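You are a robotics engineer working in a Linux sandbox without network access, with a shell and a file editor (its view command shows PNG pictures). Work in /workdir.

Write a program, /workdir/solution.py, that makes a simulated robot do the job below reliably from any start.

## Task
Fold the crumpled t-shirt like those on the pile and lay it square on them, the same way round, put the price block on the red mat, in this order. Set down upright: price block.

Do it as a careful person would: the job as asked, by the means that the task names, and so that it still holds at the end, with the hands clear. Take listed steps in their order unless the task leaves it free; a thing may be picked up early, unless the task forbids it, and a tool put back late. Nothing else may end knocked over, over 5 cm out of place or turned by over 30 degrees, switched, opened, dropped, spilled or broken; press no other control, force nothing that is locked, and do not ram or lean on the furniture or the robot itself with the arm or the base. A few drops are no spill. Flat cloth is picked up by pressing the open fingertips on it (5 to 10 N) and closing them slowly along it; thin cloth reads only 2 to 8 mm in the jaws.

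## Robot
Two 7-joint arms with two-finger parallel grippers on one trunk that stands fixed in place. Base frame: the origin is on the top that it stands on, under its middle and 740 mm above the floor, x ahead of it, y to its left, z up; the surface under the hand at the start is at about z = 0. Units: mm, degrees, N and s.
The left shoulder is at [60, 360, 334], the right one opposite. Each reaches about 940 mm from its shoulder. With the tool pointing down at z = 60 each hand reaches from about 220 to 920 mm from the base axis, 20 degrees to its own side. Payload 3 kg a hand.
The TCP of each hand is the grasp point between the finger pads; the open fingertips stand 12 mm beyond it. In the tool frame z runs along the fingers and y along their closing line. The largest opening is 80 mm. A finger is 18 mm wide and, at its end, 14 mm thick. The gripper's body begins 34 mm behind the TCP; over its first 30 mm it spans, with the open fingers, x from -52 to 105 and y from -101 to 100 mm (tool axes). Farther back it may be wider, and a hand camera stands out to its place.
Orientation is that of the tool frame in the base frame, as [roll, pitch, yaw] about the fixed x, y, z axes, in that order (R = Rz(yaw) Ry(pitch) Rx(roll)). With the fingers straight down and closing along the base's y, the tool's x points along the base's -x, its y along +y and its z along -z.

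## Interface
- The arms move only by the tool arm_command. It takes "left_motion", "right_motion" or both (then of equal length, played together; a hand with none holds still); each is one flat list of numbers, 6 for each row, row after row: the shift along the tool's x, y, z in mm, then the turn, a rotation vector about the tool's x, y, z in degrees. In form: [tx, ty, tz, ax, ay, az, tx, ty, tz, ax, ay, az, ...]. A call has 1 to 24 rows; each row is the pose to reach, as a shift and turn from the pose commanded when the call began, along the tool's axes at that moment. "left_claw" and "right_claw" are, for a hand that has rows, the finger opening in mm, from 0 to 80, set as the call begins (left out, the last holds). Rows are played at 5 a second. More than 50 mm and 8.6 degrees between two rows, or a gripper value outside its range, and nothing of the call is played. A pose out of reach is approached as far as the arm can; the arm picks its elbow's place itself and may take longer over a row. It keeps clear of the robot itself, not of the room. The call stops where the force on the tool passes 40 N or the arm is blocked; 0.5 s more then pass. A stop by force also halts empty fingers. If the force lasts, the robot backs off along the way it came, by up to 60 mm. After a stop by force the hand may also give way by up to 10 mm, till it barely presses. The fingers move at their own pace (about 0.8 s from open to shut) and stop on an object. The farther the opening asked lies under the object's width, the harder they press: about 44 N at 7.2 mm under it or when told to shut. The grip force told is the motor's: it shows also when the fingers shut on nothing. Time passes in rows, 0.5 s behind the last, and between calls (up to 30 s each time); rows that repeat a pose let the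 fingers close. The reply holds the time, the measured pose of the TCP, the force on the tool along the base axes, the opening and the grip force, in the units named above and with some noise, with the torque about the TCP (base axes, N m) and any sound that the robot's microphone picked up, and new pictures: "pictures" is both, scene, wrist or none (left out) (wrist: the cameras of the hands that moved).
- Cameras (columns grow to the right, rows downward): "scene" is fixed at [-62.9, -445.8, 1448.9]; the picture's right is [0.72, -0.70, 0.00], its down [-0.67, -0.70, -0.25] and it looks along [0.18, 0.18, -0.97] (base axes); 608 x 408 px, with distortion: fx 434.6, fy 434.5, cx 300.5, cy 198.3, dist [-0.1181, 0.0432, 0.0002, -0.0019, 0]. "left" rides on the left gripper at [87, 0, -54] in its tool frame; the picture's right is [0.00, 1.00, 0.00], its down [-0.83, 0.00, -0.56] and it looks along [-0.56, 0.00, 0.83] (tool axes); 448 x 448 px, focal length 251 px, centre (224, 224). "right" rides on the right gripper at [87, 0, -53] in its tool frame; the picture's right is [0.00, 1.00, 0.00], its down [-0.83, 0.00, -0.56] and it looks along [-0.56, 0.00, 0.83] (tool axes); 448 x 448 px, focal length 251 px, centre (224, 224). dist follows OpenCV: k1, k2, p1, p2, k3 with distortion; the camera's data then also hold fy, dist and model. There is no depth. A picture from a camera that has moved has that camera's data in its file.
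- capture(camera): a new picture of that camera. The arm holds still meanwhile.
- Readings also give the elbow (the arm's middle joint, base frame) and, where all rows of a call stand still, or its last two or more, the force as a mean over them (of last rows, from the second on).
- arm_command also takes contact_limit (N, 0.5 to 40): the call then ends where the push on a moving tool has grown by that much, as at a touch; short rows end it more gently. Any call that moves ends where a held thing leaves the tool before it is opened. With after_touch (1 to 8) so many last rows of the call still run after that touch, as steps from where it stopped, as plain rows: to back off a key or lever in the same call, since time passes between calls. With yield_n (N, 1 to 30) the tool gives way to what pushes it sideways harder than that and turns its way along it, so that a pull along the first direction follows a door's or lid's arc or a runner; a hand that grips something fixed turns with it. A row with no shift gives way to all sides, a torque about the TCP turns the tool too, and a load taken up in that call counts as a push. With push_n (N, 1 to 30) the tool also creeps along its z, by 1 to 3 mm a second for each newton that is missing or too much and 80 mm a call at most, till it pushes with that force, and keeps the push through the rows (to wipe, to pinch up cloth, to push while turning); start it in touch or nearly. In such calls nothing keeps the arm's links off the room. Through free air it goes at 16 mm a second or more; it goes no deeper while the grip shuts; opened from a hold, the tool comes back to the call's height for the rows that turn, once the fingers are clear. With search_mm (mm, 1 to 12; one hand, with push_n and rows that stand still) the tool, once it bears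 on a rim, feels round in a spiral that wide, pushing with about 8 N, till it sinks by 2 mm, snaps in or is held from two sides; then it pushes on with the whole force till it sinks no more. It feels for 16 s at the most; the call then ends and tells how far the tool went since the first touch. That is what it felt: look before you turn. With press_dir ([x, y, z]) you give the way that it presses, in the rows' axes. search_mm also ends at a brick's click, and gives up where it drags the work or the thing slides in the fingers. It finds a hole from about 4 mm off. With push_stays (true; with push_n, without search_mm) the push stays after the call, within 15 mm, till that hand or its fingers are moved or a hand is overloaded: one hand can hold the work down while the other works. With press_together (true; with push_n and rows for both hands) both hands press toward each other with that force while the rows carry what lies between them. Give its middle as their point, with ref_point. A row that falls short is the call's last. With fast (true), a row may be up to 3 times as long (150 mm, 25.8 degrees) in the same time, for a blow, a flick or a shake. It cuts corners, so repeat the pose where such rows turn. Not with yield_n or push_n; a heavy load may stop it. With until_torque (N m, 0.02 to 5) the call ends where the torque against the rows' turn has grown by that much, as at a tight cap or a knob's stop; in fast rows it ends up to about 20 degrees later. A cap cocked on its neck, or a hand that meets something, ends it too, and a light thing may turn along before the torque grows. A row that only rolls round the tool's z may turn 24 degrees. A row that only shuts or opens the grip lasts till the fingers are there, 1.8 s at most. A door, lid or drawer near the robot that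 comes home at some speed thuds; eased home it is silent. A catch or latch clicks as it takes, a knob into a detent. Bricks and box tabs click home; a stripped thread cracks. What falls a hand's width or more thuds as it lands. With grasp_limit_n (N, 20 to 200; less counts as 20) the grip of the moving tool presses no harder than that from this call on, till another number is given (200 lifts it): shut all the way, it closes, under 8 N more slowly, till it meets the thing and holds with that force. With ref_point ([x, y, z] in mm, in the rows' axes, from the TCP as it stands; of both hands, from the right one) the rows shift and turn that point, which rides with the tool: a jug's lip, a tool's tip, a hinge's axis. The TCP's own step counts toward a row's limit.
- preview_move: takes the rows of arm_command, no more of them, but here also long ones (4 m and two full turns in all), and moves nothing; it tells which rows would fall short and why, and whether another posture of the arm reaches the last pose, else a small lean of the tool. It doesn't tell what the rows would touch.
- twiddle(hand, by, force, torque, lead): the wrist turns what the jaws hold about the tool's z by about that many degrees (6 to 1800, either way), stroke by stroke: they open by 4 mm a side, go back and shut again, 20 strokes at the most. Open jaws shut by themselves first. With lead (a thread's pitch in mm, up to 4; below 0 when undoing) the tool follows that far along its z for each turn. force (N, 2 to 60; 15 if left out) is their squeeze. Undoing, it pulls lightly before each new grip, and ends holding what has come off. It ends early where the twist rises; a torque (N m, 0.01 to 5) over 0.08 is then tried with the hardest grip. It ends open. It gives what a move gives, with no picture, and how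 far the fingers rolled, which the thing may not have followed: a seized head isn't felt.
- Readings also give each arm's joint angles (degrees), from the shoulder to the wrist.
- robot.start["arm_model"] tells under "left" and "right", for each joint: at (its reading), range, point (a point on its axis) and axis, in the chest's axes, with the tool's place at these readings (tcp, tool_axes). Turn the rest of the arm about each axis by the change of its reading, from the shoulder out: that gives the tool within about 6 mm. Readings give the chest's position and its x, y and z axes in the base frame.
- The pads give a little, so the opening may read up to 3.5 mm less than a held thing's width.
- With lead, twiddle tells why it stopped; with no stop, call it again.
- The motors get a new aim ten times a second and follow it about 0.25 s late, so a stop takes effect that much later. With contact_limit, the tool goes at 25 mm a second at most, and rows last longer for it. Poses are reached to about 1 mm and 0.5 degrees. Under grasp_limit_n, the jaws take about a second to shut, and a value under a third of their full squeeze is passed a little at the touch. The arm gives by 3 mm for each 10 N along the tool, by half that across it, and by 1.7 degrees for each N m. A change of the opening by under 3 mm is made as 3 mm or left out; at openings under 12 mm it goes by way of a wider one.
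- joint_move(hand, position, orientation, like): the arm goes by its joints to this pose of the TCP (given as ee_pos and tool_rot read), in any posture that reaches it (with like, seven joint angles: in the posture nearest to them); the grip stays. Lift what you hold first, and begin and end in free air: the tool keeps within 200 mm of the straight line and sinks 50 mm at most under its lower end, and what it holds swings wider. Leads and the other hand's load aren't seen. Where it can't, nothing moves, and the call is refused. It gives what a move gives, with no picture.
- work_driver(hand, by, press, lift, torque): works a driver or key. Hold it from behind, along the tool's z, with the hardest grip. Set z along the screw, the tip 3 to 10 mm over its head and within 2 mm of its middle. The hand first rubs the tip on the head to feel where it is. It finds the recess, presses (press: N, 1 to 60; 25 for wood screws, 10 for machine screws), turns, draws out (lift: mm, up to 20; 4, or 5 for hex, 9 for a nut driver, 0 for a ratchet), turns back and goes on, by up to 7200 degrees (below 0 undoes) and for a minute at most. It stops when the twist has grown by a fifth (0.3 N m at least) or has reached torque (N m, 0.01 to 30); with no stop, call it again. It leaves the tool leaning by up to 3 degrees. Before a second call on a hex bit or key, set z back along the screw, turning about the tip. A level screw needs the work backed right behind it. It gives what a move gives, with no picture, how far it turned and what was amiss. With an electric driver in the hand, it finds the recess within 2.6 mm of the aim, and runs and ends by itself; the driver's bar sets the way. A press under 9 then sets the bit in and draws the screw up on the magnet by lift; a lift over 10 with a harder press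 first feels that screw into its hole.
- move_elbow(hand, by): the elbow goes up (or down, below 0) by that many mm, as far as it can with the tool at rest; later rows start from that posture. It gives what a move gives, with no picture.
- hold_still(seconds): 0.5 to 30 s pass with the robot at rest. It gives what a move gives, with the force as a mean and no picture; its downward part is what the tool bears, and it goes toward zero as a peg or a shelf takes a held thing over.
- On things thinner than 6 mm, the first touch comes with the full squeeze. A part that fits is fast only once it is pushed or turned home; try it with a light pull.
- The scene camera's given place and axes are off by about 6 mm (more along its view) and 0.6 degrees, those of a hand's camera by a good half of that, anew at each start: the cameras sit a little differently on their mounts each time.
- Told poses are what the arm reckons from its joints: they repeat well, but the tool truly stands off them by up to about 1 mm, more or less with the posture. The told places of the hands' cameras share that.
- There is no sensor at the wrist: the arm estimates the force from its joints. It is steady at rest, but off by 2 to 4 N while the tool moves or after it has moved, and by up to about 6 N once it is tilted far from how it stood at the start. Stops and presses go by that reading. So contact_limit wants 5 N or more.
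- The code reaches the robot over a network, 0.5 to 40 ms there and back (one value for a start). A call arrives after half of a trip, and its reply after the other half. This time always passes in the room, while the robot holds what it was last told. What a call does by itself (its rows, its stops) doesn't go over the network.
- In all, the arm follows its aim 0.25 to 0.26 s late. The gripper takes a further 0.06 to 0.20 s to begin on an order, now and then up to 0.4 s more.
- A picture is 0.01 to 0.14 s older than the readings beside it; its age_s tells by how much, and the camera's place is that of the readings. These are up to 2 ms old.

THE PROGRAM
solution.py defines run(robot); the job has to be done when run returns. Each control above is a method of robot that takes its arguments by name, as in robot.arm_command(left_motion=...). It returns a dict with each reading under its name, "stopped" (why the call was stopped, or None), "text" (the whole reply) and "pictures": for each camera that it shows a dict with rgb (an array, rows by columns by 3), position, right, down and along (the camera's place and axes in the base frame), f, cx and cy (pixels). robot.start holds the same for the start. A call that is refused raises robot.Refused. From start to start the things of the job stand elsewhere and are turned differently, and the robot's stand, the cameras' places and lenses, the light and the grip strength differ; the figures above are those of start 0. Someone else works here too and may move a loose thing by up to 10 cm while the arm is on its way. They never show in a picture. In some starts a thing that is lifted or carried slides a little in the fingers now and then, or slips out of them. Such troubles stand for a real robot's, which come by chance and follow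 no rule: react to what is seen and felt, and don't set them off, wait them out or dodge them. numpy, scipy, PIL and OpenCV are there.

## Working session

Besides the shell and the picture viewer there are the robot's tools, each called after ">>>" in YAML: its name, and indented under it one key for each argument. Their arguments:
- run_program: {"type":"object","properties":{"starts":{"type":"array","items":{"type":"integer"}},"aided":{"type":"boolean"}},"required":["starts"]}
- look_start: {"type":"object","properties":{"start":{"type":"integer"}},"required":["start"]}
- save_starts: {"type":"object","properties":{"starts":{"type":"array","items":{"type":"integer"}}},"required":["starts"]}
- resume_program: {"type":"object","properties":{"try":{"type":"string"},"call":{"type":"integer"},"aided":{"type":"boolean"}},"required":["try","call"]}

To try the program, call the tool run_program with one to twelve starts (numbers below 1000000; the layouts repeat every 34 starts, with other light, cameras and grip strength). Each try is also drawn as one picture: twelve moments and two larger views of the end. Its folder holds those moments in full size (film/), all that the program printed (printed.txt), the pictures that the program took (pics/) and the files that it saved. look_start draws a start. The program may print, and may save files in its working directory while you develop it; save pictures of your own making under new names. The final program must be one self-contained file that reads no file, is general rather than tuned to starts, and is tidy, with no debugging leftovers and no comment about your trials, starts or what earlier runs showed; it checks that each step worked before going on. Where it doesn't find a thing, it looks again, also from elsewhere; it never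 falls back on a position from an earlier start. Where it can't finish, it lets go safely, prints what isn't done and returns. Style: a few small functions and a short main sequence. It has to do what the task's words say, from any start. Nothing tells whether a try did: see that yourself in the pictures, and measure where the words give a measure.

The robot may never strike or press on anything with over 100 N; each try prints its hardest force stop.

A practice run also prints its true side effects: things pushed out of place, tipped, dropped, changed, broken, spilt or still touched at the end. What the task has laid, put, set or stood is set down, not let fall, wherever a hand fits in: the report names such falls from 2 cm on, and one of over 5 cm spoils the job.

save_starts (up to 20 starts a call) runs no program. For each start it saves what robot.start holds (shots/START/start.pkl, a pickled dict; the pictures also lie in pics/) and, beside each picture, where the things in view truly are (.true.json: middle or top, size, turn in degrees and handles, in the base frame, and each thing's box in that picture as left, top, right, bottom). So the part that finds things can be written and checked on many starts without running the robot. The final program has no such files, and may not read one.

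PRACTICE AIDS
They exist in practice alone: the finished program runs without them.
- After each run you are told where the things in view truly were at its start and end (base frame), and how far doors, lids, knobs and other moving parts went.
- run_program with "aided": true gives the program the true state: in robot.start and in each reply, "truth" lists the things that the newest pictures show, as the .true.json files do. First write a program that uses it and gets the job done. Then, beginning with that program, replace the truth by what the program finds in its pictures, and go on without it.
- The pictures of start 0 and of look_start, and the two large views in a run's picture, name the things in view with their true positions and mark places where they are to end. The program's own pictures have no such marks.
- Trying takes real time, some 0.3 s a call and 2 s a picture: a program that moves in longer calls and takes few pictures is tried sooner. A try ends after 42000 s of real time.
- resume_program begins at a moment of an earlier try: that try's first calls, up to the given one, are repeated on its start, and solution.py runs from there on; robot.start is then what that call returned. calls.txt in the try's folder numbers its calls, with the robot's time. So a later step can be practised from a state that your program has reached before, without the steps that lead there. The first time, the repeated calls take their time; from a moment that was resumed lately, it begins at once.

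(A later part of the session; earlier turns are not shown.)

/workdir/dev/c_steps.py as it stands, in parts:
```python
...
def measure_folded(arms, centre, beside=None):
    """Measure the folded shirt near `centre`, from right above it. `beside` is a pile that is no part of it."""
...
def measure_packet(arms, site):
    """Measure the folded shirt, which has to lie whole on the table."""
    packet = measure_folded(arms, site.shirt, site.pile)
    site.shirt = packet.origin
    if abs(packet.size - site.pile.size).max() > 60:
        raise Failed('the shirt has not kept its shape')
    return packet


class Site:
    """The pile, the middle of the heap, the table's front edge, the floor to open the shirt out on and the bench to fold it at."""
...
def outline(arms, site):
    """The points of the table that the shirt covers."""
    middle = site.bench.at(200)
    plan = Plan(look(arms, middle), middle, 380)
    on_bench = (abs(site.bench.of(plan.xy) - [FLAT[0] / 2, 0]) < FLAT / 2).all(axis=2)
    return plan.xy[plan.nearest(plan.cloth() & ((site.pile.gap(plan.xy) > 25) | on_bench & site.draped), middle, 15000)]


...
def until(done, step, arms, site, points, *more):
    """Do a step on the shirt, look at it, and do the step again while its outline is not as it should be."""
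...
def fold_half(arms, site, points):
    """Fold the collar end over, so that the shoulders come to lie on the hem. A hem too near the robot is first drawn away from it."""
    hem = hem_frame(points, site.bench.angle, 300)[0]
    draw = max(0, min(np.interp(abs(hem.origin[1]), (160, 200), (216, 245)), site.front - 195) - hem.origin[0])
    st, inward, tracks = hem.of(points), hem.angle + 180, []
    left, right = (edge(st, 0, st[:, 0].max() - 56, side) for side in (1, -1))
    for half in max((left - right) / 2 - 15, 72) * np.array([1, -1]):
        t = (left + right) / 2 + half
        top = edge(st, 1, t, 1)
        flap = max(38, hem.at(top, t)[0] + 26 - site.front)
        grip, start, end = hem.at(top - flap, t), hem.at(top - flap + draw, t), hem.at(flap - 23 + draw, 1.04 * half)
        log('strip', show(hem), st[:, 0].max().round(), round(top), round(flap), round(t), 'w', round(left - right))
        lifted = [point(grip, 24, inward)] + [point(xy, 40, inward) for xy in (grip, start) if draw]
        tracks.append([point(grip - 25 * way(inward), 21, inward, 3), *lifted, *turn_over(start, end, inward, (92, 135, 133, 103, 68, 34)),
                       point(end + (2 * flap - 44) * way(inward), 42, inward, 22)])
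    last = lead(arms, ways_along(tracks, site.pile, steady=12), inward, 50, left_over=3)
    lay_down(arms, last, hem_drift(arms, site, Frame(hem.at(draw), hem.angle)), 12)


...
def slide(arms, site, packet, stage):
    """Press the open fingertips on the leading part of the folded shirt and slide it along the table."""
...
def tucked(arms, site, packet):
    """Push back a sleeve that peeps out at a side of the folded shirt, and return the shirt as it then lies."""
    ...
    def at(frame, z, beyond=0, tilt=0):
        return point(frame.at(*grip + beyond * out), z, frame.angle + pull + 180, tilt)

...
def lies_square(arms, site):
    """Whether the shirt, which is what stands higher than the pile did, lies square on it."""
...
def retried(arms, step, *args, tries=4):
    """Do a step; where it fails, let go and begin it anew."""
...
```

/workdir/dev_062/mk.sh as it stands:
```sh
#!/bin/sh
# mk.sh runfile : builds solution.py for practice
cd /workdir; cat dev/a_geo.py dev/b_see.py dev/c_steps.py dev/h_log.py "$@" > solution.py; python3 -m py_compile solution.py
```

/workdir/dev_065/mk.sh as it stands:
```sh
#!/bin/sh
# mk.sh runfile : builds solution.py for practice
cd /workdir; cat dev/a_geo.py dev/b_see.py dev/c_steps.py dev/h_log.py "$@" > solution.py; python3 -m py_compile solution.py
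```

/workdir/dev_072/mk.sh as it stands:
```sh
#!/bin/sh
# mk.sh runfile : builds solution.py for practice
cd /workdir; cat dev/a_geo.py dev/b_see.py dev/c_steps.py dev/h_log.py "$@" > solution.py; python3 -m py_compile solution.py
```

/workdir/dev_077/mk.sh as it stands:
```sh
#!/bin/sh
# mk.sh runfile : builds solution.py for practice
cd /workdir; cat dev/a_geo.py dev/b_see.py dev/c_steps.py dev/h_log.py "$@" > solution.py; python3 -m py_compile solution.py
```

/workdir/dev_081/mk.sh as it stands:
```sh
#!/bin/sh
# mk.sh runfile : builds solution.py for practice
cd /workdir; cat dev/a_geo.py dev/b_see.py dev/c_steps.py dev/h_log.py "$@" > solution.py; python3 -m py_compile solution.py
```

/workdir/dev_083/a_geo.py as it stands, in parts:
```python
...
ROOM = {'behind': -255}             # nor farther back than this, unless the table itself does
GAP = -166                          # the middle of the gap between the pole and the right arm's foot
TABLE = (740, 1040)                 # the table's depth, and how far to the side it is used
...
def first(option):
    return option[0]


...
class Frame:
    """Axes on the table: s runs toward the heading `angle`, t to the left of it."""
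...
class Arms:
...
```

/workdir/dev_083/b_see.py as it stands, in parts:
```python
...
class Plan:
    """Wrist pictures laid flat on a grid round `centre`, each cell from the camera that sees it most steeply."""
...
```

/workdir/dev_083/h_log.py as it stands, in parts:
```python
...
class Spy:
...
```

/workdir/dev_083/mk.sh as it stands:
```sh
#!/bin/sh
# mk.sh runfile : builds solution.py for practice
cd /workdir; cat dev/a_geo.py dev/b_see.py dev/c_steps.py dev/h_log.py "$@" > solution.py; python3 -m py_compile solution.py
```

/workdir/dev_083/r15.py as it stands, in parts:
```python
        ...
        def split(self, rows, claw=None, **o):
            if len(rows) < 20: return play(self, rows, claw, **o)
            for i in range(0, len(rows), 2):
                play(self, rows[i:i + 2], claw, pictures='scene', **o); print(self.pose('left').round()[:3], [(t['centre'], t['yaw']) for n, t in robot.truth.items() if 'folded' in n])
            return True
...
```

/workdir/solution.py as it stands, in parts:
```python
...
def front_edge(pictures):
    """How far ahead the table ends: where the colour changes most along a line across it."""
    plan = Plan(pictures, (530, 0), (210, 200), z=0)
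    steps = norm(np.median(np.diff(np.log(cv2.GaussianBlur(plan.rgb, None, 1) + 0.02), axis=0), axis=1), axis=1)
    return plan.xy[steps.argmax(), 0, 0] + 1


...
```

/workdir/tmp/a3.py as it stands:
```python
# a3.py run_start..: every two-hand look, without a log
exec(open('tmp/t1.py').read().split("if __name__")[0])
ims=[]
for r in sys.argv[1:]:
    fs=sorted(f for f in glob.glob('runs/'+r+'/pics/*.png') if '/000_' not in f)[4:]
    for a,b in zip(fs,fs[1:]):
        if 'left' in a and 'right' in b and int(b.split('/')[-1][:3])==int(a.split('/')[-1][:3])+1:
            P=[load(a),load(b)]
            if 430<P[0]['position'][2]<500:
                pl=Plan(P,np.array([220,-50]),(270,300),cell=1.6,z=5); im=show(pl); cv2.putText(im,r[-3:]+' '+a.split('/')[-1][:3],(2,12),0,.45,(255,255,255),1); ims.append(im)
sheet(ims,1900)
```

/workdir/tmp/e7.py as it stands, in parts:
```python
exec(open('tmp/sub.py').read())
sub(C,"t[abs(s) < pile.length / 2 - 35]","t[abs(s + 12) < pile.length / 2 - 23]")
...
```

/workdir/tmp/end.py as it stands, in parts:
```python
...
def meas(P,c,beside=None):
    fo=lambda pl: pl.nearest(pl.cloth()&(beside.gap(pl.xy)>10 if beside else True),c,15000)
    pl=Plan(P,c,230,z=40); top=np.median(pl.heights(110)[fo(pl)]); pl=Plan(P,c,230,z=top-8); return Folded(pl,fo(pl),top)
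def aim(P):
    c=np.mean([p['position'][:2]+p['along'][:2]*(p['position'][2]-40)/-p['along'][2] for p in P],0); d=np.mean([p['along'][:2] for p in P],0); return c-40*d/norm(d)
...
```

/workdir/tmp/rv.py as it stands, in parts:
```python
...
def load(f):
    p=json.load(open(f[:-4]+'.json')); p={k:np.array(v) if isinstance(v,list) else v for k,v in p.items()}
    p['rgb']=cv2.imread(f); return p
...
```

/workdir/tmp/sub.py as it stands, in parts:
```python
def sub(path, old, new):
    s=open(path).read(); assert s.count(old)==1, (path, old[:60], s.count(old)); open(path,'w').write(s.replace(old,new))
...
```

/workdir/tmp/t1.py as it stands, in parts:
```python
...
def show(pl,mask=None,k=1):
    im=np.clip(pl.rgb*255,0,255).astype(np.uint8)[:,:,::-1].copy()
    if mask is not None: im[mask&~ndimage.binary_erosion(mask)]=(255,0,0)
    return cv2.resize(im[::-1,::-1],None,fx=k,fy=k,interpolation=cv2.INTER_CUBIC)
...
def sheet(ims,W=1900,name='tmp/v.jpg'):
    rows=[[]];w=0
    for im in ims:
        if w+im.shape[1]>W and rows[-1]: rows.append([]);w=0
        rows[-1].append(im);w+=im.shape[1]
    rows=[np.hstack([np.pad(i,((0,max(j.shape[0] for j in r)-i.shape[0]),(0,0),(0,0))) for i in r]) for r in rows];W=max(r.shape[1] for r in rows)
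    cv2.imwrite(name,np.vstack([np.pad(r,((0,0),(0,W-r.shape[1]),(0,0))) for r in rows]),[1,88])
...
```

```bash
cd /workdir && for r in 064_start265 072_start401 073_start435 077_start469 081_start503; do echo "== $r"; grep -vE "^  ways|^leans|^ *$" runs/$r/printed.txt | tail -22 | cut -c1-150 | grep -E "strip|drift|folded|FAILED|Stopped|Done|aside|square|NOT"; done; timeout 500 python3 tmp/a3.py 073_start435 077_start469 081_start503; cat tmp/t1.py | head -30; cat dev/h_log.py
```

```text
== 064_start265
Not done: the shirt lies on the pile, but not quite square.
== 072_start401
Not done: the shirt lies on the pile, but not quite square.
== 073_start435
Done.
== 077_start469
Stopped, because the shirt has not kept its shape. Not done: lay it square on the pile; put the price block on the red mat.
== 081_start503
Not done: the shirt lies on the pile, but not quite square.
import sys,json,glob
exec(open('dev/a_geo.py').read()); exec(open('dev/b_see.py').read())
def load(f):
    p=json.load(open(f[:-4]+'.json')); p={k:np.array(v) if isinstance(v,list) else v for k,v in p.items()}
    p['rgb']=cv2.imread(f)[:,:,::-1]; return p
def show(pl,mask=None,k=1):
    im=np.clip(pl.rgb*255,0,255).astype(np.uint8)[:,:,::-1].copy()
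    if mask is not None: im[mask&~ndimage.binary_erosion(mask)]=(255,0,0)
    return cv2.resize(im[::-1,::-1],None,fx=k,fy=k,interpolation=cv2.INTER_CUBIC)
def px(pl,p,k=1): return (int(((pl.xy[-1,-1,1]-p[1])/pl.cell+.5)*k),int(((pl.xy[-1,-1,0]-p[0])/pl.cell+.5)*k))
def sheet(ims,W=1900,name='tmp/v.jpg'):
    rows=[[]];w=0
    for im in ims:
        if w+im.shape[1]>W and rows[-1]: rows.append([]);w=0
        rows[-1].append(im);w+=im.shape[1]
    rows=[np.hstack([np.pad(i,((0,max(j.shape[0] for j in r)-i.shape[0]),(0,0),(0,0))) for i in r]) for r in rows];W=max(r.shape[1] for r in rows)
    cv2.imwrite(name,np.vstack([np.pad(r,((0,0),(0,W-r.shape[1]),(0,0))) for r in rows]),[1,88])
if __name__=='__main__':
  import time
  for f,d in (('011_start13/pics/021_left',80),('011_start14/pics/021_left',80),('011_start19/pics/021_left',80),('009_start14/pics/062_left',230),('009_start14/pics/079_left',230)):
    t=time.time(); pl=Plan([load('runs/'+f+'.png')],(400,0),350); m=pl.blobs(pl.cloth(),5000)[0]
    fr,w,fill=hem_frame(pl.xy[m],180,d,2); print(fr.origin.round(),fr.angle,round(w),round(fill,3),round(time.time()-t,2))


# ---------------------------------------------------------------- harness
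import time, pickle, json
LOG = open('log.txt', 'w')
def log(*a): print(*a, file=LOG, flush=True)
MOUNTS = {h: [0, 0, 0] for h in HANDS}
class Spy:
    def __init__(s, robot):
        s.r = robot; s.start = robot.start; s.Refused = robot.Refused; s.t0 = time.time(); s.n = 0; s.truth = {}
        s.note(robot.start); globals()['VARIANT'] = [int(b) for b in format(int(robot.start['pictures']['left']['rgb'].sum()) % 4, '02b')] if robot.start.get('pictures') and 'left' in robot.start['pictures'] else [0, 0]
        if 'left_ee_pos' not in s.start: s.start = s.hold_still(seconds=0.5)
        if s.start['time_s'] > 1:
            s.start = dict(s.start, pictures={h: h for h in HANDS}); globals()['mount_error'] = lambda h: np.array(MOUNTS[h], float)
    def note(s, rep):
        for t in rep.get('truth') or []:
            k = t['name'] + (str(int(t['centre'][2] > 20)) if 'folded' in t['name'] else '') if 'centre' in t else t['name']
            tag = {'folded yellow t-shirt1': 'truepile', 'price block': 'trueblock'}.get(k)
            if tag and (k not in s.truth or norm(np.subtract(t['centre'], s.truth[k]['centre'])) > 2): log(tag, (*t['centre'][:2], wrap(t['yaw'] + 90)))
            s.truth[k] = t
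    def __getattr__(s, name):
        def call(**kw):
            try: rep = getattr(s.r, name)(**kw)
            except s.Refused as e: s.n += 1; log(s.n, name, 'REFUSED', kw.get('hand'), np.round(kw.get('position', 0)), np.round(kw.get('like', 0)), str(e)[:60]); raise
            s.n += 1; s.note(rep)
            if name == 'preview_move':
                if 'short' in rep['text']: log(s.n, 'preview', rep['text'][:200].replace('\n', ' | '))
            elif name == 'capture':
                t = [t for t in rep.get('truth') or [] if t['name'] == 'yellow t-shirt']
                log(s.n, 'shot', kw['camera'], [(np.array(k['own_corners']).astype(int).tolist(), k['neck'], k['lies_open'], k['top_z']) for k in t])
            else:
                rows = max([len(v) // 6 for k, v in kw.items() if 'motion' in k] + [0])
                log(s.n, name[:3], rows, ','.join(k for k in kw if 'motion' not in k and 'claw' not in k) if name != 'joint_move' else kw['hand'][0], 't=%.1f' % rep['time_s'], 'real=%.0f' % (time.time() - s.t0), (rep.get('stopped') or '').replace('stopped in', 'STOP').replace('the force on the tool', 'force')[:75],
                    *['%s(%d %d %d) F%d o%s j%d,%d,%d,%d' % (h[0], *np.round(rep[h + '_ee_pos']), round(rep[h + '_contact_force'][2]), rep[h + '_opening'], *rep[h + '_joint angles'][1:5]) for h in HANDS])
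                extra = [l for l in rep['text'].split('\n') if not l.startswith(('left_', 'right_', 'chest', 'time_s', 'stopped', 'left joints', 'right joints', 'stops so far'))]
                if extra and name != 'move_elbow': log('    ', str(extra)[:300])
            return rep
        return call
def true_sleeves(t):
    z = lambda p: complex(p[0], p[1])
    a, b = z(t['own_corners'][2]), z(t['own_corners'][3]); A, B = complex(137, -206), complex(145, -22)
    return [np.array([w.real, w.imag]) for w in (a + (w - A) * (b - a) / (B - A) for w in (complex(120, -8), complex(128, -212)))]
def show(f): return '%s %.1f' % (f.origin.round(), f.angle) + (' %.0fx%.0f top %.0f' % (f.length, f.width, f.top) if hasattr(f, 'top') else '')

def why(stations, pile):
    rows = divided([over(stations[0])] + stations + [over(stations[-1])], 30)
    best = None
    F = faults({h: np.array([r[h] for r in rows]) for h in rows[0]}, pile); i = norm(F, axis=1).argmax()
    B = 'h- h+ cam h0 h1 h2 el f1 f2 f3 wr'.split()
    N = [h[0] + ':' + n for h in rows[0] for n in ['j%d' % k for k in range(1, 8)] + [a + '.' + b for a in 'table ahead behind pole Lfoot Rfoot pile'.split() for b in B]] + ['arms.' + b for b in B]
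    return '' if norm(F[i]) < 25 else 'row %d/%d %s %s' % (i, len(rows), [(N[k], int(F[i, k])) for k in np.argsort(-F[i])[:3]], [np.round(p).astype(int).tolist() for p in rows[i].values()])
```

View /workdir/tmp/v.jpg

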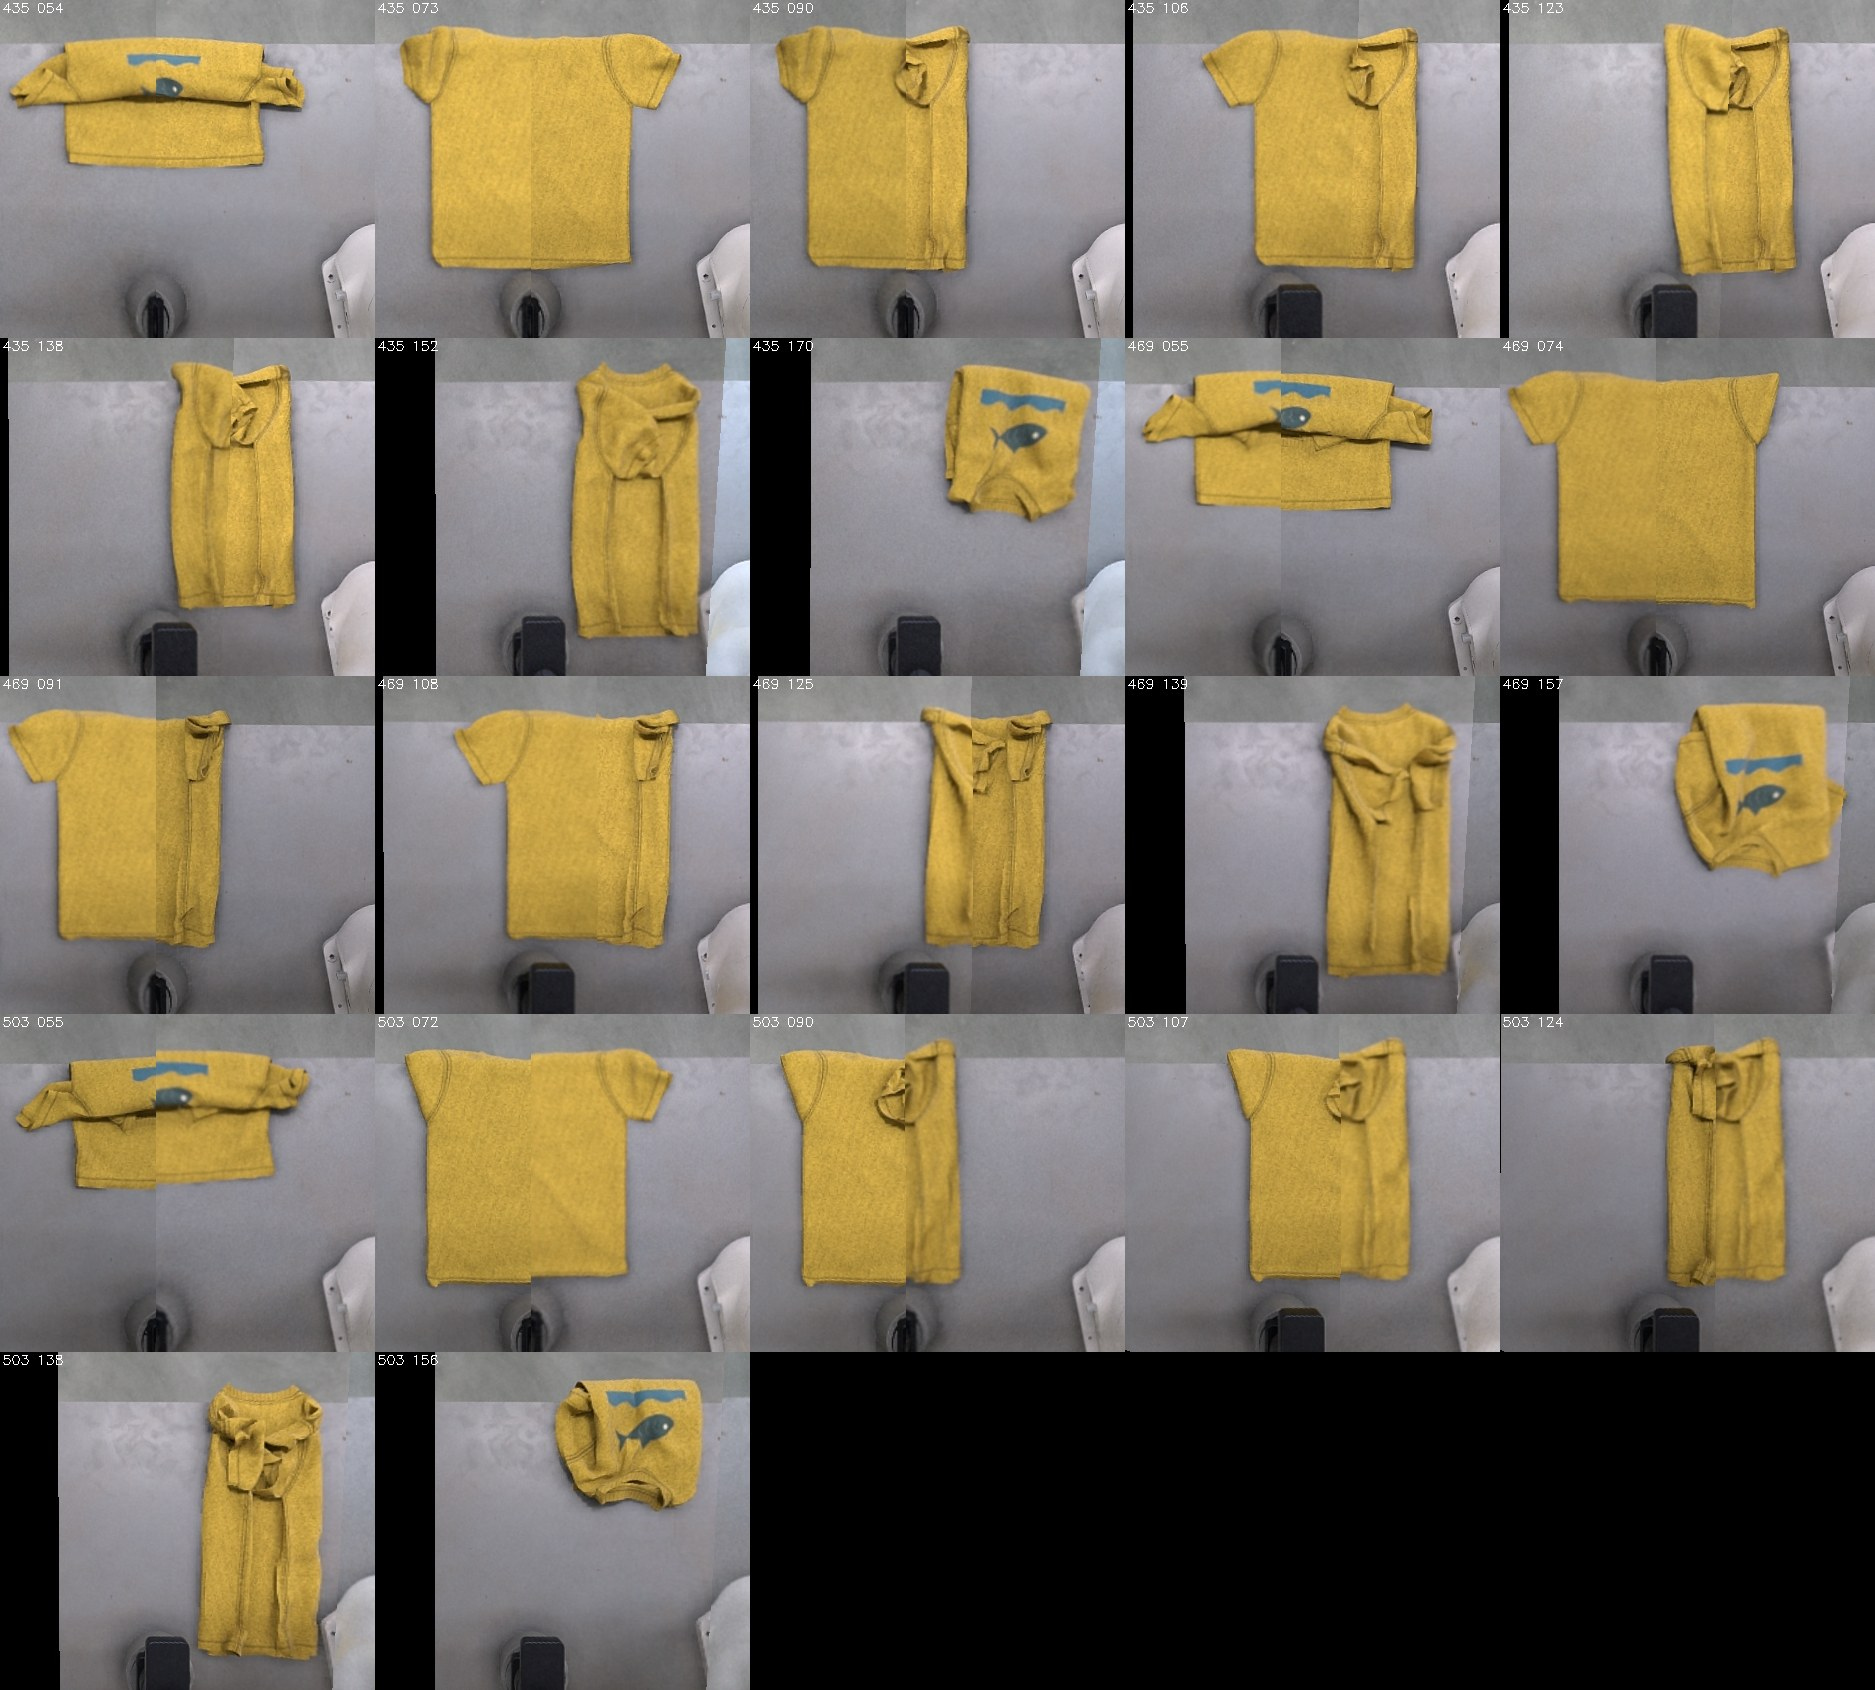

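```bash
cd /workdir && for p in "066_start299 067_start299" "067_start299 068_start299" "068_start299 069_start299"; do set -- $p; echo "== $1 $2"; diff runs/$1/solution.py runs/$2/solution.py | cut -c1-170 | head -14; done
cat > tmp/lay.py <<'E'
exec(open('tmp/end.py').read().split("ims=[]")[0])
for d in sorted([d for r in ('082','083','084') for d in glob.glob(f'runs/{r}*')],key=lambda d:int(d.split('start')[1])%34):
    fs=sorted(f for f in glob.glob(d+'/pics/*.png') if '/000_' not in f)
    P=[load(f) for f in fs[:6]]
    try: pile=meas(P[4:6],aim(P[4:6])); s='%s %d'%(pile.origin.round(),pile.angle)
    except Exception: s='?'
    print('L%d'%(int(d.split('start')[1])%34),int(front_edge(P[2:4])),s,end=' | ')
E
timeout 500 python3 tmp/lay.py
```

```text
== 066_start299 067_start299
1273a1274,1276
> def tb(robot):
>     t = robot.truth['price block']; return t['centre'], t['yaw'], t['tilt']
> 
1275,1294c1278,1296
<     robot = Spy(robot)
<     arms = Arms(robot)
<     to_do = ['fold the shirt', 'lay it square on the pile', 'put the price block on the red mat']
<     try:
<         arms.draw_in()
<         site = Site(arms)
<         fold_shirt(arms, site, spread_shirt(arms, site))
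<         del to_do[0]
<         site.pile = measure_folded(arms, site.pile.origin)
== 067_start299 068_start299
1176,1177c1176,1177
<             (block.origin, 25, block.angle + 90 * quarter), (mat.at(shift), 25 + MAT[2], mat.angle + turn)))
<         carry = np.vstack([take, np.linspace(take, put, 7) + [0, 0, 16, 0], put])
---
>             (block.origin, 19, block.angle + 90 * quarter), (mat.at(shift), 19 + MAT[2], mat.angle + turn)))
>         carry = np.vstack([take, np.linspace(take, put, 7) + [0, 0, 32, 0], put])
1281c1281
<     for k in range(8):
---
>     for k in range(14):
1285c1285,1290
<         arms.move([hover], claw=80); arms.move([take], 20, contact_limit=15)
---
>         c, yaw, tilt = tb(robot)
== 068_start299 069_start299
1176,1177c1176,1177
<             (block.origin, 19, block.angle + 90 * quarter), (mat.at(shift), 19 + MAT[2], mat.angle + turn)))
<         carry = np.vstack([take, np.linspace(take, put, 7) + [0, 0, 32, 0], put])
---
>             (block.origin, 21, block.angle + 90 * quarter), (mat.at(shift), 21 + MAT[2], mat.angle + turn)))
>         carry = np.vstack([take, np.linspace(take, put, 7) + [0, 0, 34, 0], put])
1187c1187
<     """Take the block, carry it just above the table, set it down on the mat and see that it stands there."""
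---
>     """Take the block, carry it clear of the mat's edge, set it down on the mat and see that it stands there."""
1202a1203
>     check_hold(arms, [hand])
1211c1212
< def retried(arms, step, *args):
L0 679 [ 299. -501.] 2 | L1 683 [ 284. -497.] 33 | L2 469 [ 66. 578.] 167 | L3 677 [ 319. -511.] -18 | L4 679 [ 253. -612.] 20 | L5 473 [154. 601.] -158 | L6 679 [ 248. -489.] 3 | L7 473 [142. 568.] 161 | L8 677 [ 279. -558.] 20 | L9 517 [228.  89.] 157 | L10 523 [250. 123.] 168 | L11 675 [ 259. -499.] 5 | L12 523 [273. 150.] 172 | L13 683 [ 333. -551.] 29 | L14 677 [ 347. -541.] -16 | L15 679 [ 272. -510.] 12 | L16 677 [ 233. -562.] -2 | L17 473 [178. 592.] 147 | L18 669 [ 196. -587.] -30 | L19 683 [ 346. -561.] -18 | L20 369 [ 45. 563.] 172 | L21 519 [185. 593.] -174 | L22 675 [ 277. -485.] -32 | L23 521 [216. 137.] 159 | L24 471 [148. 557.] 178 | L25 525 [214. 138.] -168 | L26 683 [ 241. -516.] 3 | L27 419 [128. 636.] -168 | L28 467 [176. 567.] 156 | L29 681 [ 290. -542.] 20 | L30 683 [ 272. -559.] 7 | L31 475 [ 71. 588.] -167 | L32 471 [184. 600.] -157 | L33 525 [201. 547.] -158 | 
```

```bash
cd /workdir && cp -r dev dev_084 && python3 - <<'E'
exec(open('tmp/sub.py').read())
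sub(C,'''    """Measure the folded shirt, which has to lie whole on the table."""
    packet = measure_folded(arms, site.shirt, site.pile)
''','''    """Measure the folded shirt, which has to lie whole on the table. If it hangs over the edge, slide it back first."""
    packet = measure_folded(arms, site.shirt, site.pile)
    if packet.rim[:, 0].max() > site.front - 5 and packet.length < site.pile.length - 25:
        slide(arms, site, packet, Frame(packet.origin - [95, 0], packet.angle))
        packet = measure_folded(arms, packet.origin - [60, 0], site.pile)
''')
sub(C,"flap = max(38, hem.at(top, t)[0] + 26 - site.front)","flap = max(np.interp(site.front, (420, 450), (62, 38)), hem.at(top, t)[0] + 26 - site.front)")
E
cat > dev/r16.py <<'E'


def run(robot):
    robot = Spy(robot)
    arms = Arms(robot)
    site = Site.__new__(Site)
    site.front, site.blocks, site.draped, site.bench = 419, [], False, Frame((8, GAP), 0)
    ROOM['behind'] = min(ROOM['behind'], site.front - TABLE[0] + 15)
    site.pile = measure_folded(arms, np.array([128, 636.]))
    try:
        site.shirt = until(is_halved, fold_half, arms, site, outline(arms, site)).mean(axis=0)
        tucked(arms, site, measure_packet(arms, site))
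    except Failed as failure:
        print(failure)
E
sh dev/mk.sh dev/r16.py; for r in 077_start469:139 081_start503:138 083_start367:138; do grep -nE "^ *(13[4-9]|14[01])[ .:]" runs/${r%:*}/calls.txt | cut -c1-80; echo; done
```

```text
134:134 256.2 s capture
135:135 260.2 s joint_move
136:136 264.5 s joint_move
137:137 264.5 s capture
138:138 265.8 s joint_move
139:139 265.8 s capture
140:140 267.0 s arm_command
141:141 270.9 s joint_move

134:134 248.0 s capture
135:135 251.8 s joint_move
136:136 256.0 s joint_move
137:137 256.0 s capture
138:138 257.7 s joint_move
139:139 257.7 s capture
140:140 261.9 s joint_move
141:141 261.9 s preview_move

134:134 246.2 s capture
135:135 250.2 s joint_move
136:136 254.4 s joint_move
137:137 254.4 s capture
138:138 255.5 s joint_move
139:139 255.5 s capture
140:140 260.0 s joint_move
141:141 260.0 s preview_move
```

```bash
cd /workdir && for r in 077_start469 081_start503 083_start367 073_start435; do awk '$4=="capture"{ if(p==$1-1) printf "%s ",$1; p=$1 } END{print ""}' runs/$r/calls.txt; done
```

```text
5 9 45 59 73 86 100 112 121 128 
5 9 45 59 73 86 100 112 121 128 210 214 231 235 
5 9 45 59 73 86 100 112 121 128 
5 9 45 59 73 86 100 113 125 134 141 213 217 
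```

>>> resume_program:
  try: "081_start503"
  call: 112

```text
start 503: the program ran to its end; ended at 262 s after 33 calls; force stops 0; side effects: none; picture: runs/085_start503/film.png
truly, at the start (base frame, mm): yellow t-shirt middle [168.0, 60.0, 28.0], its own corners (two of the hem, then the upper outer ends) [[224.0, 27.0, 2.0], [218.0, 119.0, 2.0], [195.0, 152.0, 1.0], [190.0, -31.0, 1.0]], the middle of its top edge [76.0, 104.0, 2.0], 21% lying open; price block middle [345.0, 818.0, 17.0], turned -127.0 degrees; red mat top [325.0, 575.0, 3.0], turned 90.0 degrees; folded yellow t-shirt middle [127.0, 640.0, 31.0], turned 101.0 degrees; folded yellow t-shirt middle [116.0, 628.0, 10.0], turned 99.0 degrees
truly, at the end (base frame, mm): yellow t-shirt middle [240.0, -164.0, 15.0], its own corners (two of the hem, then the upper outer ends) [[161.0, -183.0, 21.0], [171.0, -120.0, 13.0], [216.0, -70.0, 9.0], [217.0, -248.0, 12.0]], the middle of its top edge [220.0, -147.0, 28.0], 25% lying open; price block middle [345.0, 818.0, 17.0], turned -127.0 degrees
```

>>> resume_program:
  try: "077_start469"
  call: 112

```text
start 469: the program ran to its end; ended at 331 s after 66 calls; force stops 0; side effects: none; picture: runs/086_start469/film.png
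truly, at the start (base frame, mm): yellow t-shirt middle [168.0, 60.0, 28.0], its own corners (two of the hem, then the upper outer ends) [[224.0, 27.0, 2.0], [218.0, 119.0, 2.0], [195.0, 152.0, 1.0], [190.0, -31.0, 1.0]], the middle of its top edge [76.0, 104.0, 2.0], 21% lying open; price block middle [345.0, 818.0, 17.0], turned -127.0 degrees; red mat top [325.0, 575.0, 3.0], turned 90.0 degrees; folded yellow t-shirt middle [127.0, 640.0, 31.0], turned 101.0 degrees; folded yellow t-shirt middle [116.0, 628.0, 10.0], turned 99.0 degrees
truly, at the end (base frame, mm): yellow t-shirt middle [209.0, -149.0, 13.0], its own corners (two of the hem, then the upper outer ends) [[131.0, -172.0, 9.0], [136.0, -106.0, 11.0], [184.0, -165.0, 5.0], [133.0, -245.0, 6.0]], the middle of its top edge [179.0, -105.0, 32.0], 27% lying open; price block middle [345.0, 818.0, 17.0], turned -127.0 degrees; red mat top [325.0, 575.0, 3.0], turned 90.0 degrees
```

>>> resume_program:
  try: "083_start367"
  call: 112

```text
start 367: the program ran to its end; ended at 263 s after 33 calls; force stops 0; side effects: none; picture: runs/087_start367/film.png
truly, at the start (base frame, mm): yellow t-shirt middle [168.0, 60.0, 28.0], its own corners (two of the hem, then the upper outer ends) [[224.0, 27.0, 2.0], [218.0, 119.0, 2.0], [195.0, 152.0, 1.0], [190.0, -31.0, 1.0]], the middle of its top edge [76.0, 104.0, 2.0], 21% lying open; price block middle [345.0, 818.0, 17.0], turned -127.0 degrees; red mat top [325.0, 575.0, 3.0], turned 90.0 degrees
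truly, at the end (base frame, mm): yellow t-shirt middle [250.0, -144.0, 14.0], its own corners (two of the hem, then the upper outer ends) [[174.0, -173.0, 18.0], [181.0, -120.0, 23.0], [257.0, -78.0, 9.0], [231.0, -189.0, 9.0]], the middle of its top edge [227.0, -130.0, 30.0], 24% lying open; red mat top [325.0, 575.0, 3.0], turned 90.0 degrees
```

```bash
cd /workdir && for r in 085_start503 086_start469 087_start367; do echo == $r; cat runs/$r/printed.txt; grep -E "^(strip|drift|folded|peep|FAILED|NOT)" runs/$r/log.txt; done; cat > tmp/ov.py <<'E'
# ov.py RUN_start..: every overhead pair and two-hand look, as plans
exec(open('tmp/t1.py').read().split("if __name__")[0])
ims=[]
for r in sys.argv[1:]:
    fs=sorted(f for f in glob.glob('runs/'+r+'/pics/*.png') if '/000_' not in f)[2:]; i=0
    while i<len(fs)-1:
        P=[load(f) for f in fs[i:i+2]]; z=[p['position'][2] for p in P]
        if abs(z[0]-z[1])<30 and z[0]>380:
            im=show(Plan(P,np.array([240,-150]),(240,190),cell=1.25,z=10)); cv2.putText(im,r[-3:]+' '+fs[i].split('/')[-1][:3],(2,12),0,.45,(255,255,255),1); ims.append(im); i+=1
        i+=1
sheet(ims,1900)
E
python3 tmp/ov.py 085_start503 086_start469 087_start367
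```

```text
== 085_start503
folded [133. 639.] -168.7 225x184 top 39
strip [   2. -163.] -2.0 434.0 421 62 76 w 179
strip [   2. -163.] -2.0 434.0 418 62 -73 w 179
drift 10 17 w 194
folded [ 240. -166.] 173.2 193x201 top 30
peep 1 12 8
peep -1 48 5
== 086_start469
folded [129. 648.] -169.0 226x187 top 28
strip [  11. -172.] -0.5 433.0 417 62 91 w 210
strip [  11. -172.] -0.5 433.0 405 62 -89 w 210
drift 1 25 w 192
folded [ 302. -145.] 168.4 194x222 top 24
folded [ 209. -145.] 169.6 194x226 top 22
peep 1 48 15
folded [ 208. -146.] 169.1 192x223 top 27
== 087_start367
folded [128. 636.] -168.7 225x185 top 36
strip [   7. -164.] 0.5 439.0 422 62 79 w 194
strip [   7. -164.] 0.5 439.0 411 62 -85 w 194
drift 9 22 w 190
folded [ 252. -143.] 177.1 195x193 top 26
peep 1 -48 1
peep -1 -36 3
```

View /workdir/tmp/v.jpg

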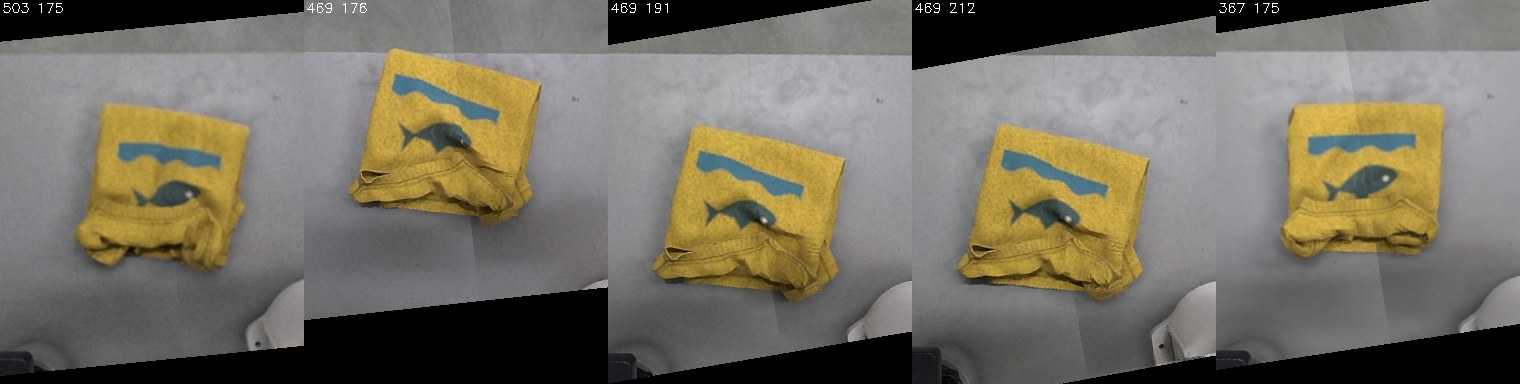

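```bash
cd /workdir && python3 - <<'E'
exec(open('tmp/sub.py').read())
sub(C,"np.interp(site.front, (420, 450), (62, 38))","np.interp(site.front, (420, 450), (50, 38))")
sub(C,"Frame(hem.at(draw), hem.angle)), 12)","Frame(hem.at(draw), hem.angle)), flap - 26)")
E
sh dev/mk.sh dev/r16.py; grep -vE "^  ways|^leans" runs/087_start367/log.txt | sed -n 14,32p | cut -c1-170
```

```text
strip [   7. -164.] 0.5 439.0 411 62 -85 w 194
12 joi 0 r t=232.5 real=18  l(208 -16 400) F1 o80.0 j-25,1,134,0 r(381 -264 121) F-1 o79.7 j-6,6,163,-14
13 joi 0 l t=234.4 real=19  l(393 -64 121) F2 o80.0 j17,12,133,10 r(381 -264 121) F-1 o79.7 j-6,6,163,-14
15 arm 11  t=237.2 real=34  l(392 -82 17) F4 o49.9 j34,11,127,8 r(382 -246 18) F6 o49.6 j17,0,157,-37
16 arm 1  t=237.9 real=41  l(392 -82 17) F4 o49.9 j34,11,127,8 r(382 -246 18) F3 o49.6 j17,0,157,-37
17 arm 5  t=239.4 real=56  l(366 -83 18) F4 o6.8 j33,12,130,8 r(358 -246 18) F5 o5.0 j15,-1,160,-41
18 arm 20  t=243.9 real=109  l(338 -77 102) F2 o6.5 j17,11,138,5 r(335 -246 101) F-2 o4.3 j-6,13,166,-9
19 shot left []
20 shot right []
drift 9 22 w 190
21 arm 7  t=245.9 real=137  l(267 -56 35) F2 o6.8 j23,9,146,8 r(267 -225 35) F0 o4.3 j7,15,168,-7
22 arm 12  t=249.1 real=173  l(200 -48 78) F1 o25.7 j20,48,148,25 r(211 -220 74) F0 o20.1 j2,24,165,13
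23 arm 5  t=250.6 real=183  l(212 -35 150) F0 o80.0 j1,57,149,39 r(212 -234 144) F-2 o80.0 j-12,23,164,12
24 joi 0 l t=253.1 real=184  l(208 -16 400) F1 o80.0 j-26,1,134,-1 r(212 -234 144) F-2 o80.0 j-12,23,164,12
25 joi 0 r t=255.1 real=186  l(208 -16 400) F1 o80.0 j-26,1,134,-1 r(208 -316 400) F-1 o80.0 j-57,12,155,-18
26 shot left []
27 shot right []
28 joi 0 r t=257.8 real=189  l(208 -16 400) F1 o80.0 j-26,1,134,-1 r(295 -182 330) F-2 o80.0 j-36,-1,151,5
29 joi 0 l t=260.3 real=191  l(453 309 443) F1 o80.0 j-29,5,131,-7 r(295 -182 330) F-2 o80.0 j-36,-1,151,5
```

>>> resume_program:
  try: "083_start367"
  call: 112

```text
start 367: the program ran to its end; ended at 264 s after 33 calls; force stops 0; side effects: none; picture: runs/088_start367/film.png
truly, at the start (base frame, mm): yellow t-shirt middle [168.0, 60.0, 28.0], its own corners (two of the hem, then the upper outer ends) [[224.0, 27.0, 2.0], [218.0, 119.0, 2.0], [195.0, 152.0, 1.0], [190.0, -31.0, 1.0]], the middle of its top edge [76.0, 104.0, 2.0], 21% lying open; price block middle [345.0, 818.0, 17.0], turned -127.0 degrees; red mat top [325.0, 575.0, 3.0], turned 90.0 degrees
truly, at the end (base frame, mm): yellow t-shirt middle [293.0, -168.0, 13.0], its own corners (two of the hem, then the upper outer ends) [[209.0, -191.0, 18.0], [219.0, -136.0, 13.0], [247.0, -185.0, 10.0], [271.0, -151.0, 11.0]], the middle of its top edge [246.0, -149.0, 35.0], 26% lying open; red mat top [325.0, 575.0, 3.0], turned 90.0 degrees
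```

>>> resume_program:
  try: "081_start503"
  call: 112

```text
start 503: the program ran to its end; ended at 265 s after 33 calls; force stops 0; side effects: none; picture: runs/089_start503/film.png
truly, at the start (base frame, mm): yellow t-shirt middle [168.0, 60.0, 28.0], its own corners (two of the hem, then the upper outer ends) [[224.0, 27.0, 2.0], [218.0, 119.0, 2.0], [195.0, 152.0, 1.0], [190.0, -31.0, 1.0]], the middle of its top edge [76.0, 104.0, 2.0], 21% lying open; price block middle [345.0, 818.0, 17.0], turned -127.0 degrees; red mat top [325.0, 575.0, 3.0], turned 90.0 degrees; folded yellow t-shirt middle [127.0, 640.0, 31.0], turned 101.0 degrees; folded yellow t-shirt middle [116.0, 628.0, 10.0], turned 99.0 degrees
truly, at the end (base frame, mm): yellow t-shirt middle [334.0, -158.0, 14.0], its own corners (two of the hem, then the upper outer ends) [[253.0, -172.0, 18.0], [265.0, -115.0, 9.0], [401.0, -76.0, 7.0], [326.0, -208.0, 11.0]], the middle of its top edge [258.0, -133.0, 38.0], 26% lying open; price block middle [345.0, 818.0, 17.0], turned -127.0 degrees
```

>>> resume_program:
  try: "077_start469"
  call: 112

```text
start 469: the program ran to its end; ended at 279 s after 33 calls; force stops 0; side effects: none; picture: runs/090_start469/film.png
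truly, at the start (base frame, mm): yellow t-shirt middle [168.0, 60.0, 28.0], its own corners (two of the hem, then the upper outer ends) [[224.0, 27.0, 2.0], [218.0, 119.0, 2.0], [195.0, 152.0, 1.0], [190.0, -31.0, 1.0]], the middle of its top edge [76.0, 104.0, 2.0], 21% lying open; price block middle [345.0, 818.0, 17.0], turned -127.0 degrees; red mat top [325.0, 575.0, 3.0], turned 90.0 degrees; folded yellow t-shirt middle [127.0, 640.0, 31.0], turned 101.0 degrees; folded yellow t-shirt middle [116.0, 628.0, 10.0], turned 99.0 degrees
truly, at the end (base frame, mm): yellow t-shirt middle [311.0, -159.0, 14.0], its own corners (two of the hem, then the upper outer ends) [[242.0, -175.0, 14.0], [266.0, -89.0, 6.0], [323.0, -165.0, 5.0], [257.0, -285.0, 1.0]], the middle of its top edge [243.0, -129.0, 28.0], 30% lying open; price block middle [345.0, 818.0, 17.0], turned -127.0 degrees; red mat top [325.0, 575.0, 3.0], turned 90.0 degrees
the shirt has not kept its shape
```

```bash
cd /workdir && for r in 088_start367 089_start503 090_start469; do echo == $r; grep -E "^(drift|folded|peep|FAILED|NOT)" runs/$r/log.txt; done; python3 tmp/ov.py 088_start367 089_start503 090_start469
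```

```text
== 088_start367
folded [128. 635.] -169.0 224x185 top 38
drift 28 8 w 190
folded [ 298. -165.] 172.9 199x206 top 21
peep 1 12 2
peep -1 42 1
== 089_start503
folded [133. 639.] -168.7 225x184 top 39
drift 40 23 w 194
folded [ 324. -154.] 167.5 213x189 top 24
peep 1 -60 1
peep -1 24 3
== 090_start469
folded [128. 648.] -168.7 225x185 top 32
drift 34 -18 w 300
folded [ 297. -162.] 171.7 219x255 top 26
```

View /workdir/tmp/v.jpg

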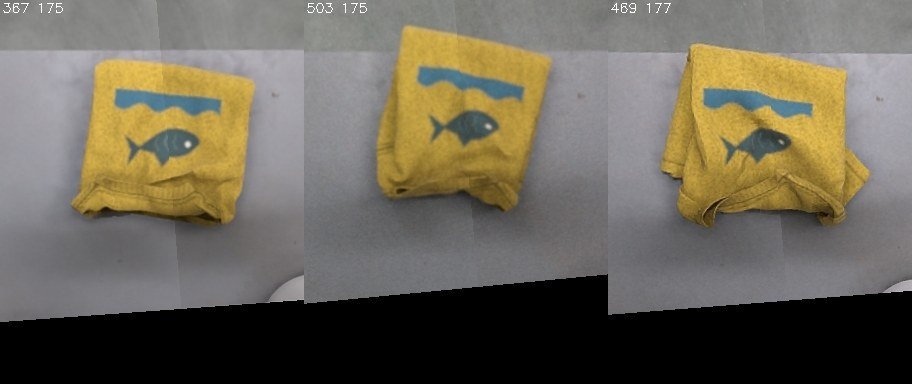

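```bash
cd /workdir && python3 - <<'E'
exec(open('tmp/sub.py').read())
sub(C,"np.interp(site.front, (420, 450), (50, 38))","38")
sub(C,"Frame(hem.at(draw), hem.angle)), flap - 26)","Frame(hem.at(draw), hem.angle)), 12)")
E
diff dev/c_steps.py dev_084/c_steps.py
cat > dev/r17.py <<'E'


def run(robot):
    robot = Spy(robot)
    arms = Arms(robot)
    site = Site.__new__(Site)
    site.front, site.blocks, site.draped, site.bench = 419, [], False, Frame((8, GAP), 0)
    ROOM['behind'] = min(ROOM['behind'], site.front - TABLE[0] + 15)
    site.pile = measure_folded(arms, np.array([128, 636.]))
    site.shirt = outline(arms, site).mean(axis=0)
    try:
        retried(arms, stack, site)
        print(lies_square(arms, site))
    except Failed as failure:
        print(failure)
E
sh dev/mk.sh dev/r17.py
```

```text
79c79
<     """Measure the folded shirt, which has to lie whole on the table. If it hangs over the edge, slide it back first."""
---
>     """Measure the folded shirt, which has to lie whole on the table."""
81,83d80
<     if packet.rim[:, 0].max() > site.front - 5 and packet.length < site.pile.length - 25:
<         slide(arms, site, packet, Frame(packet.origin - [95, 0], packet.angle))
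<         packet = measure_folded(arms, packet.origin - [60, 0], site.pile)
```

>>> resume_program:
  try: "083_start367"
  call: 128

```text
start 367: the program ran to its end; ended at 352 s after 71 calls; force stops 1, the hardest at 48 N; side effects: none; picture: runs/091_start367/film.png
truly, at the start (base frame, mm): yellow t-shirt middle [168.0, 60.0, 28.0], its own corners (two of the hem, then the upper outer ends) [[224.0, 27.0, 2.0], [218.0, 119.0, 2.0], [195.0, 152.0, 1.0], [190.0, -31.0, 1.0]], the middle of its top edge [76.0, 104.0, 2.0], 21% lying open; price block middle [345.0, 818.0, 17.0], turned -127.0 degrees; red mat top [325.0, 575.0, 3.0], turned 90.0 degrees
truly, at the end (base frame, mm): yellow t-shirt middle [336.0, -158.0, -19.0], its own corners (two of the hem, then the upper outer ends) [[417.0, -223.0, -157.0], [418.0, -59.0, -163.0], [287.0, -96.0, 1.0], [311.0, -297.0, 4.0]], the middle of its top edge [161.0, -148.0, 2.0], 43% lying open; price block middle [345.0, 818.0, 17.0], turned -127.0 degrees; red mat top [325.0, 575.0, 3.0], turned 90.0 degrees
it is not where it was seen before
```

```bash
cd /workdir && grep -vE "^  ways|^leans|joi|shot" runs/091_start367/log.txt | head -24 | cut -c1-190; python3 tmp/ov.py 091_start367
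```

```text
folded [128. 636.] -168.7 224x184 top 38
folded [128. 636.] -168.7 225x186 top 34
folded [ 342. -191.] 178.1 185x229 top 9
27 arm 6  t=286.4 real=47  l(318 -191 30) F2 o79.7 j38,1,112,-1 r(330 -640 480) F-2 o80.0 j-37,0,135,-11
28 arm 9 push_n t=288.8 real=70  l(319 -191 15) F11 o79.7 j40,1,112,-1 r(330 -640 480) F-2 o80.0 j-37,0,135,-11
29 arm 7 push_n t=290.7 real=92  l(225 -191 15) F11 o79.7 j36,1,119,-1 r(330 -640 480) F-2 o80.0 j-37,0,135,-11
30 arm 4  t=292.0 real=102  l(268 -145 91) F0 o79.7 j23,1,127,0 r(330 -640 480) F-2 o80.0 j-37,0,135,-11
folded [ 292. -193.] -180.0 272x232 top 10
peep 1 -24 4
peep -1 -48 4
stage False (242, '[-171.  898.] -168.7')
stage True (43, '[-171.  898.] -168.7')
cross (233, '[270. 216.] 232.8', '[120. 906.] 269.8', array([320., 526.]), -152)
39 arm 6  t=309.3 real=122  l(330 640 480) F1 o79.7 j-37,0,135,-11 r(289 -140 30) F-2 o80.0 j13,-3,164,-27
40 arm 9 push_n t=311.7 real=142  l(330 640 480) F1 o79.7 j-37,0,135,-11 r(290 -140 17) F3 o79.7 j16,-8,163,-31
41 arm 21 push_n t=312.8 real=154 STOP row 4 (right hand): force passed its limit at 48 N (the readings are f l(330 640 480) F0 o79.7 j-37,0,135,-11 r(277 -110 16) F2 o80.0 j17,-5,161,-30
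FAILED stack an arm did not get there: stopped in row 4 (right hand): the force on the tool passed its limit at 48 N (the readings are from after the stop); the commanded pose is now the mea
42 arm 5  t=314.3 real=165  l(330 640 480) F0 o79.7 j-37,0,135,-11 r(277 -110 50) F-2 o80.0 j8,2,164,-23
43 arm 2  t=315.2 real=171  l(330 640 480) F0 o79.7 j-37,0,135,-11 r(276 -110 116) F-1 o80.0 j-6,8,164,-10
44 arm 1  t=316.0 real=172  l(330 640 480) F0 o79.7 j-37,0,135,-11 r(276 -109 116) F-1 o80.0 j-6,8,164,-10
folded [128. 636.] -169.1 224x186 top 36
FAILED stack it is not where it was seen before
54 arm 1  t=330.6 real=184  l(303 257 330) F1 o79.7 j-43,0,155,5 r(330 -640 480) F0 o80.0 j-37,0,135,-11
folded [128. 636.] -168.7 224x185 top 36
```

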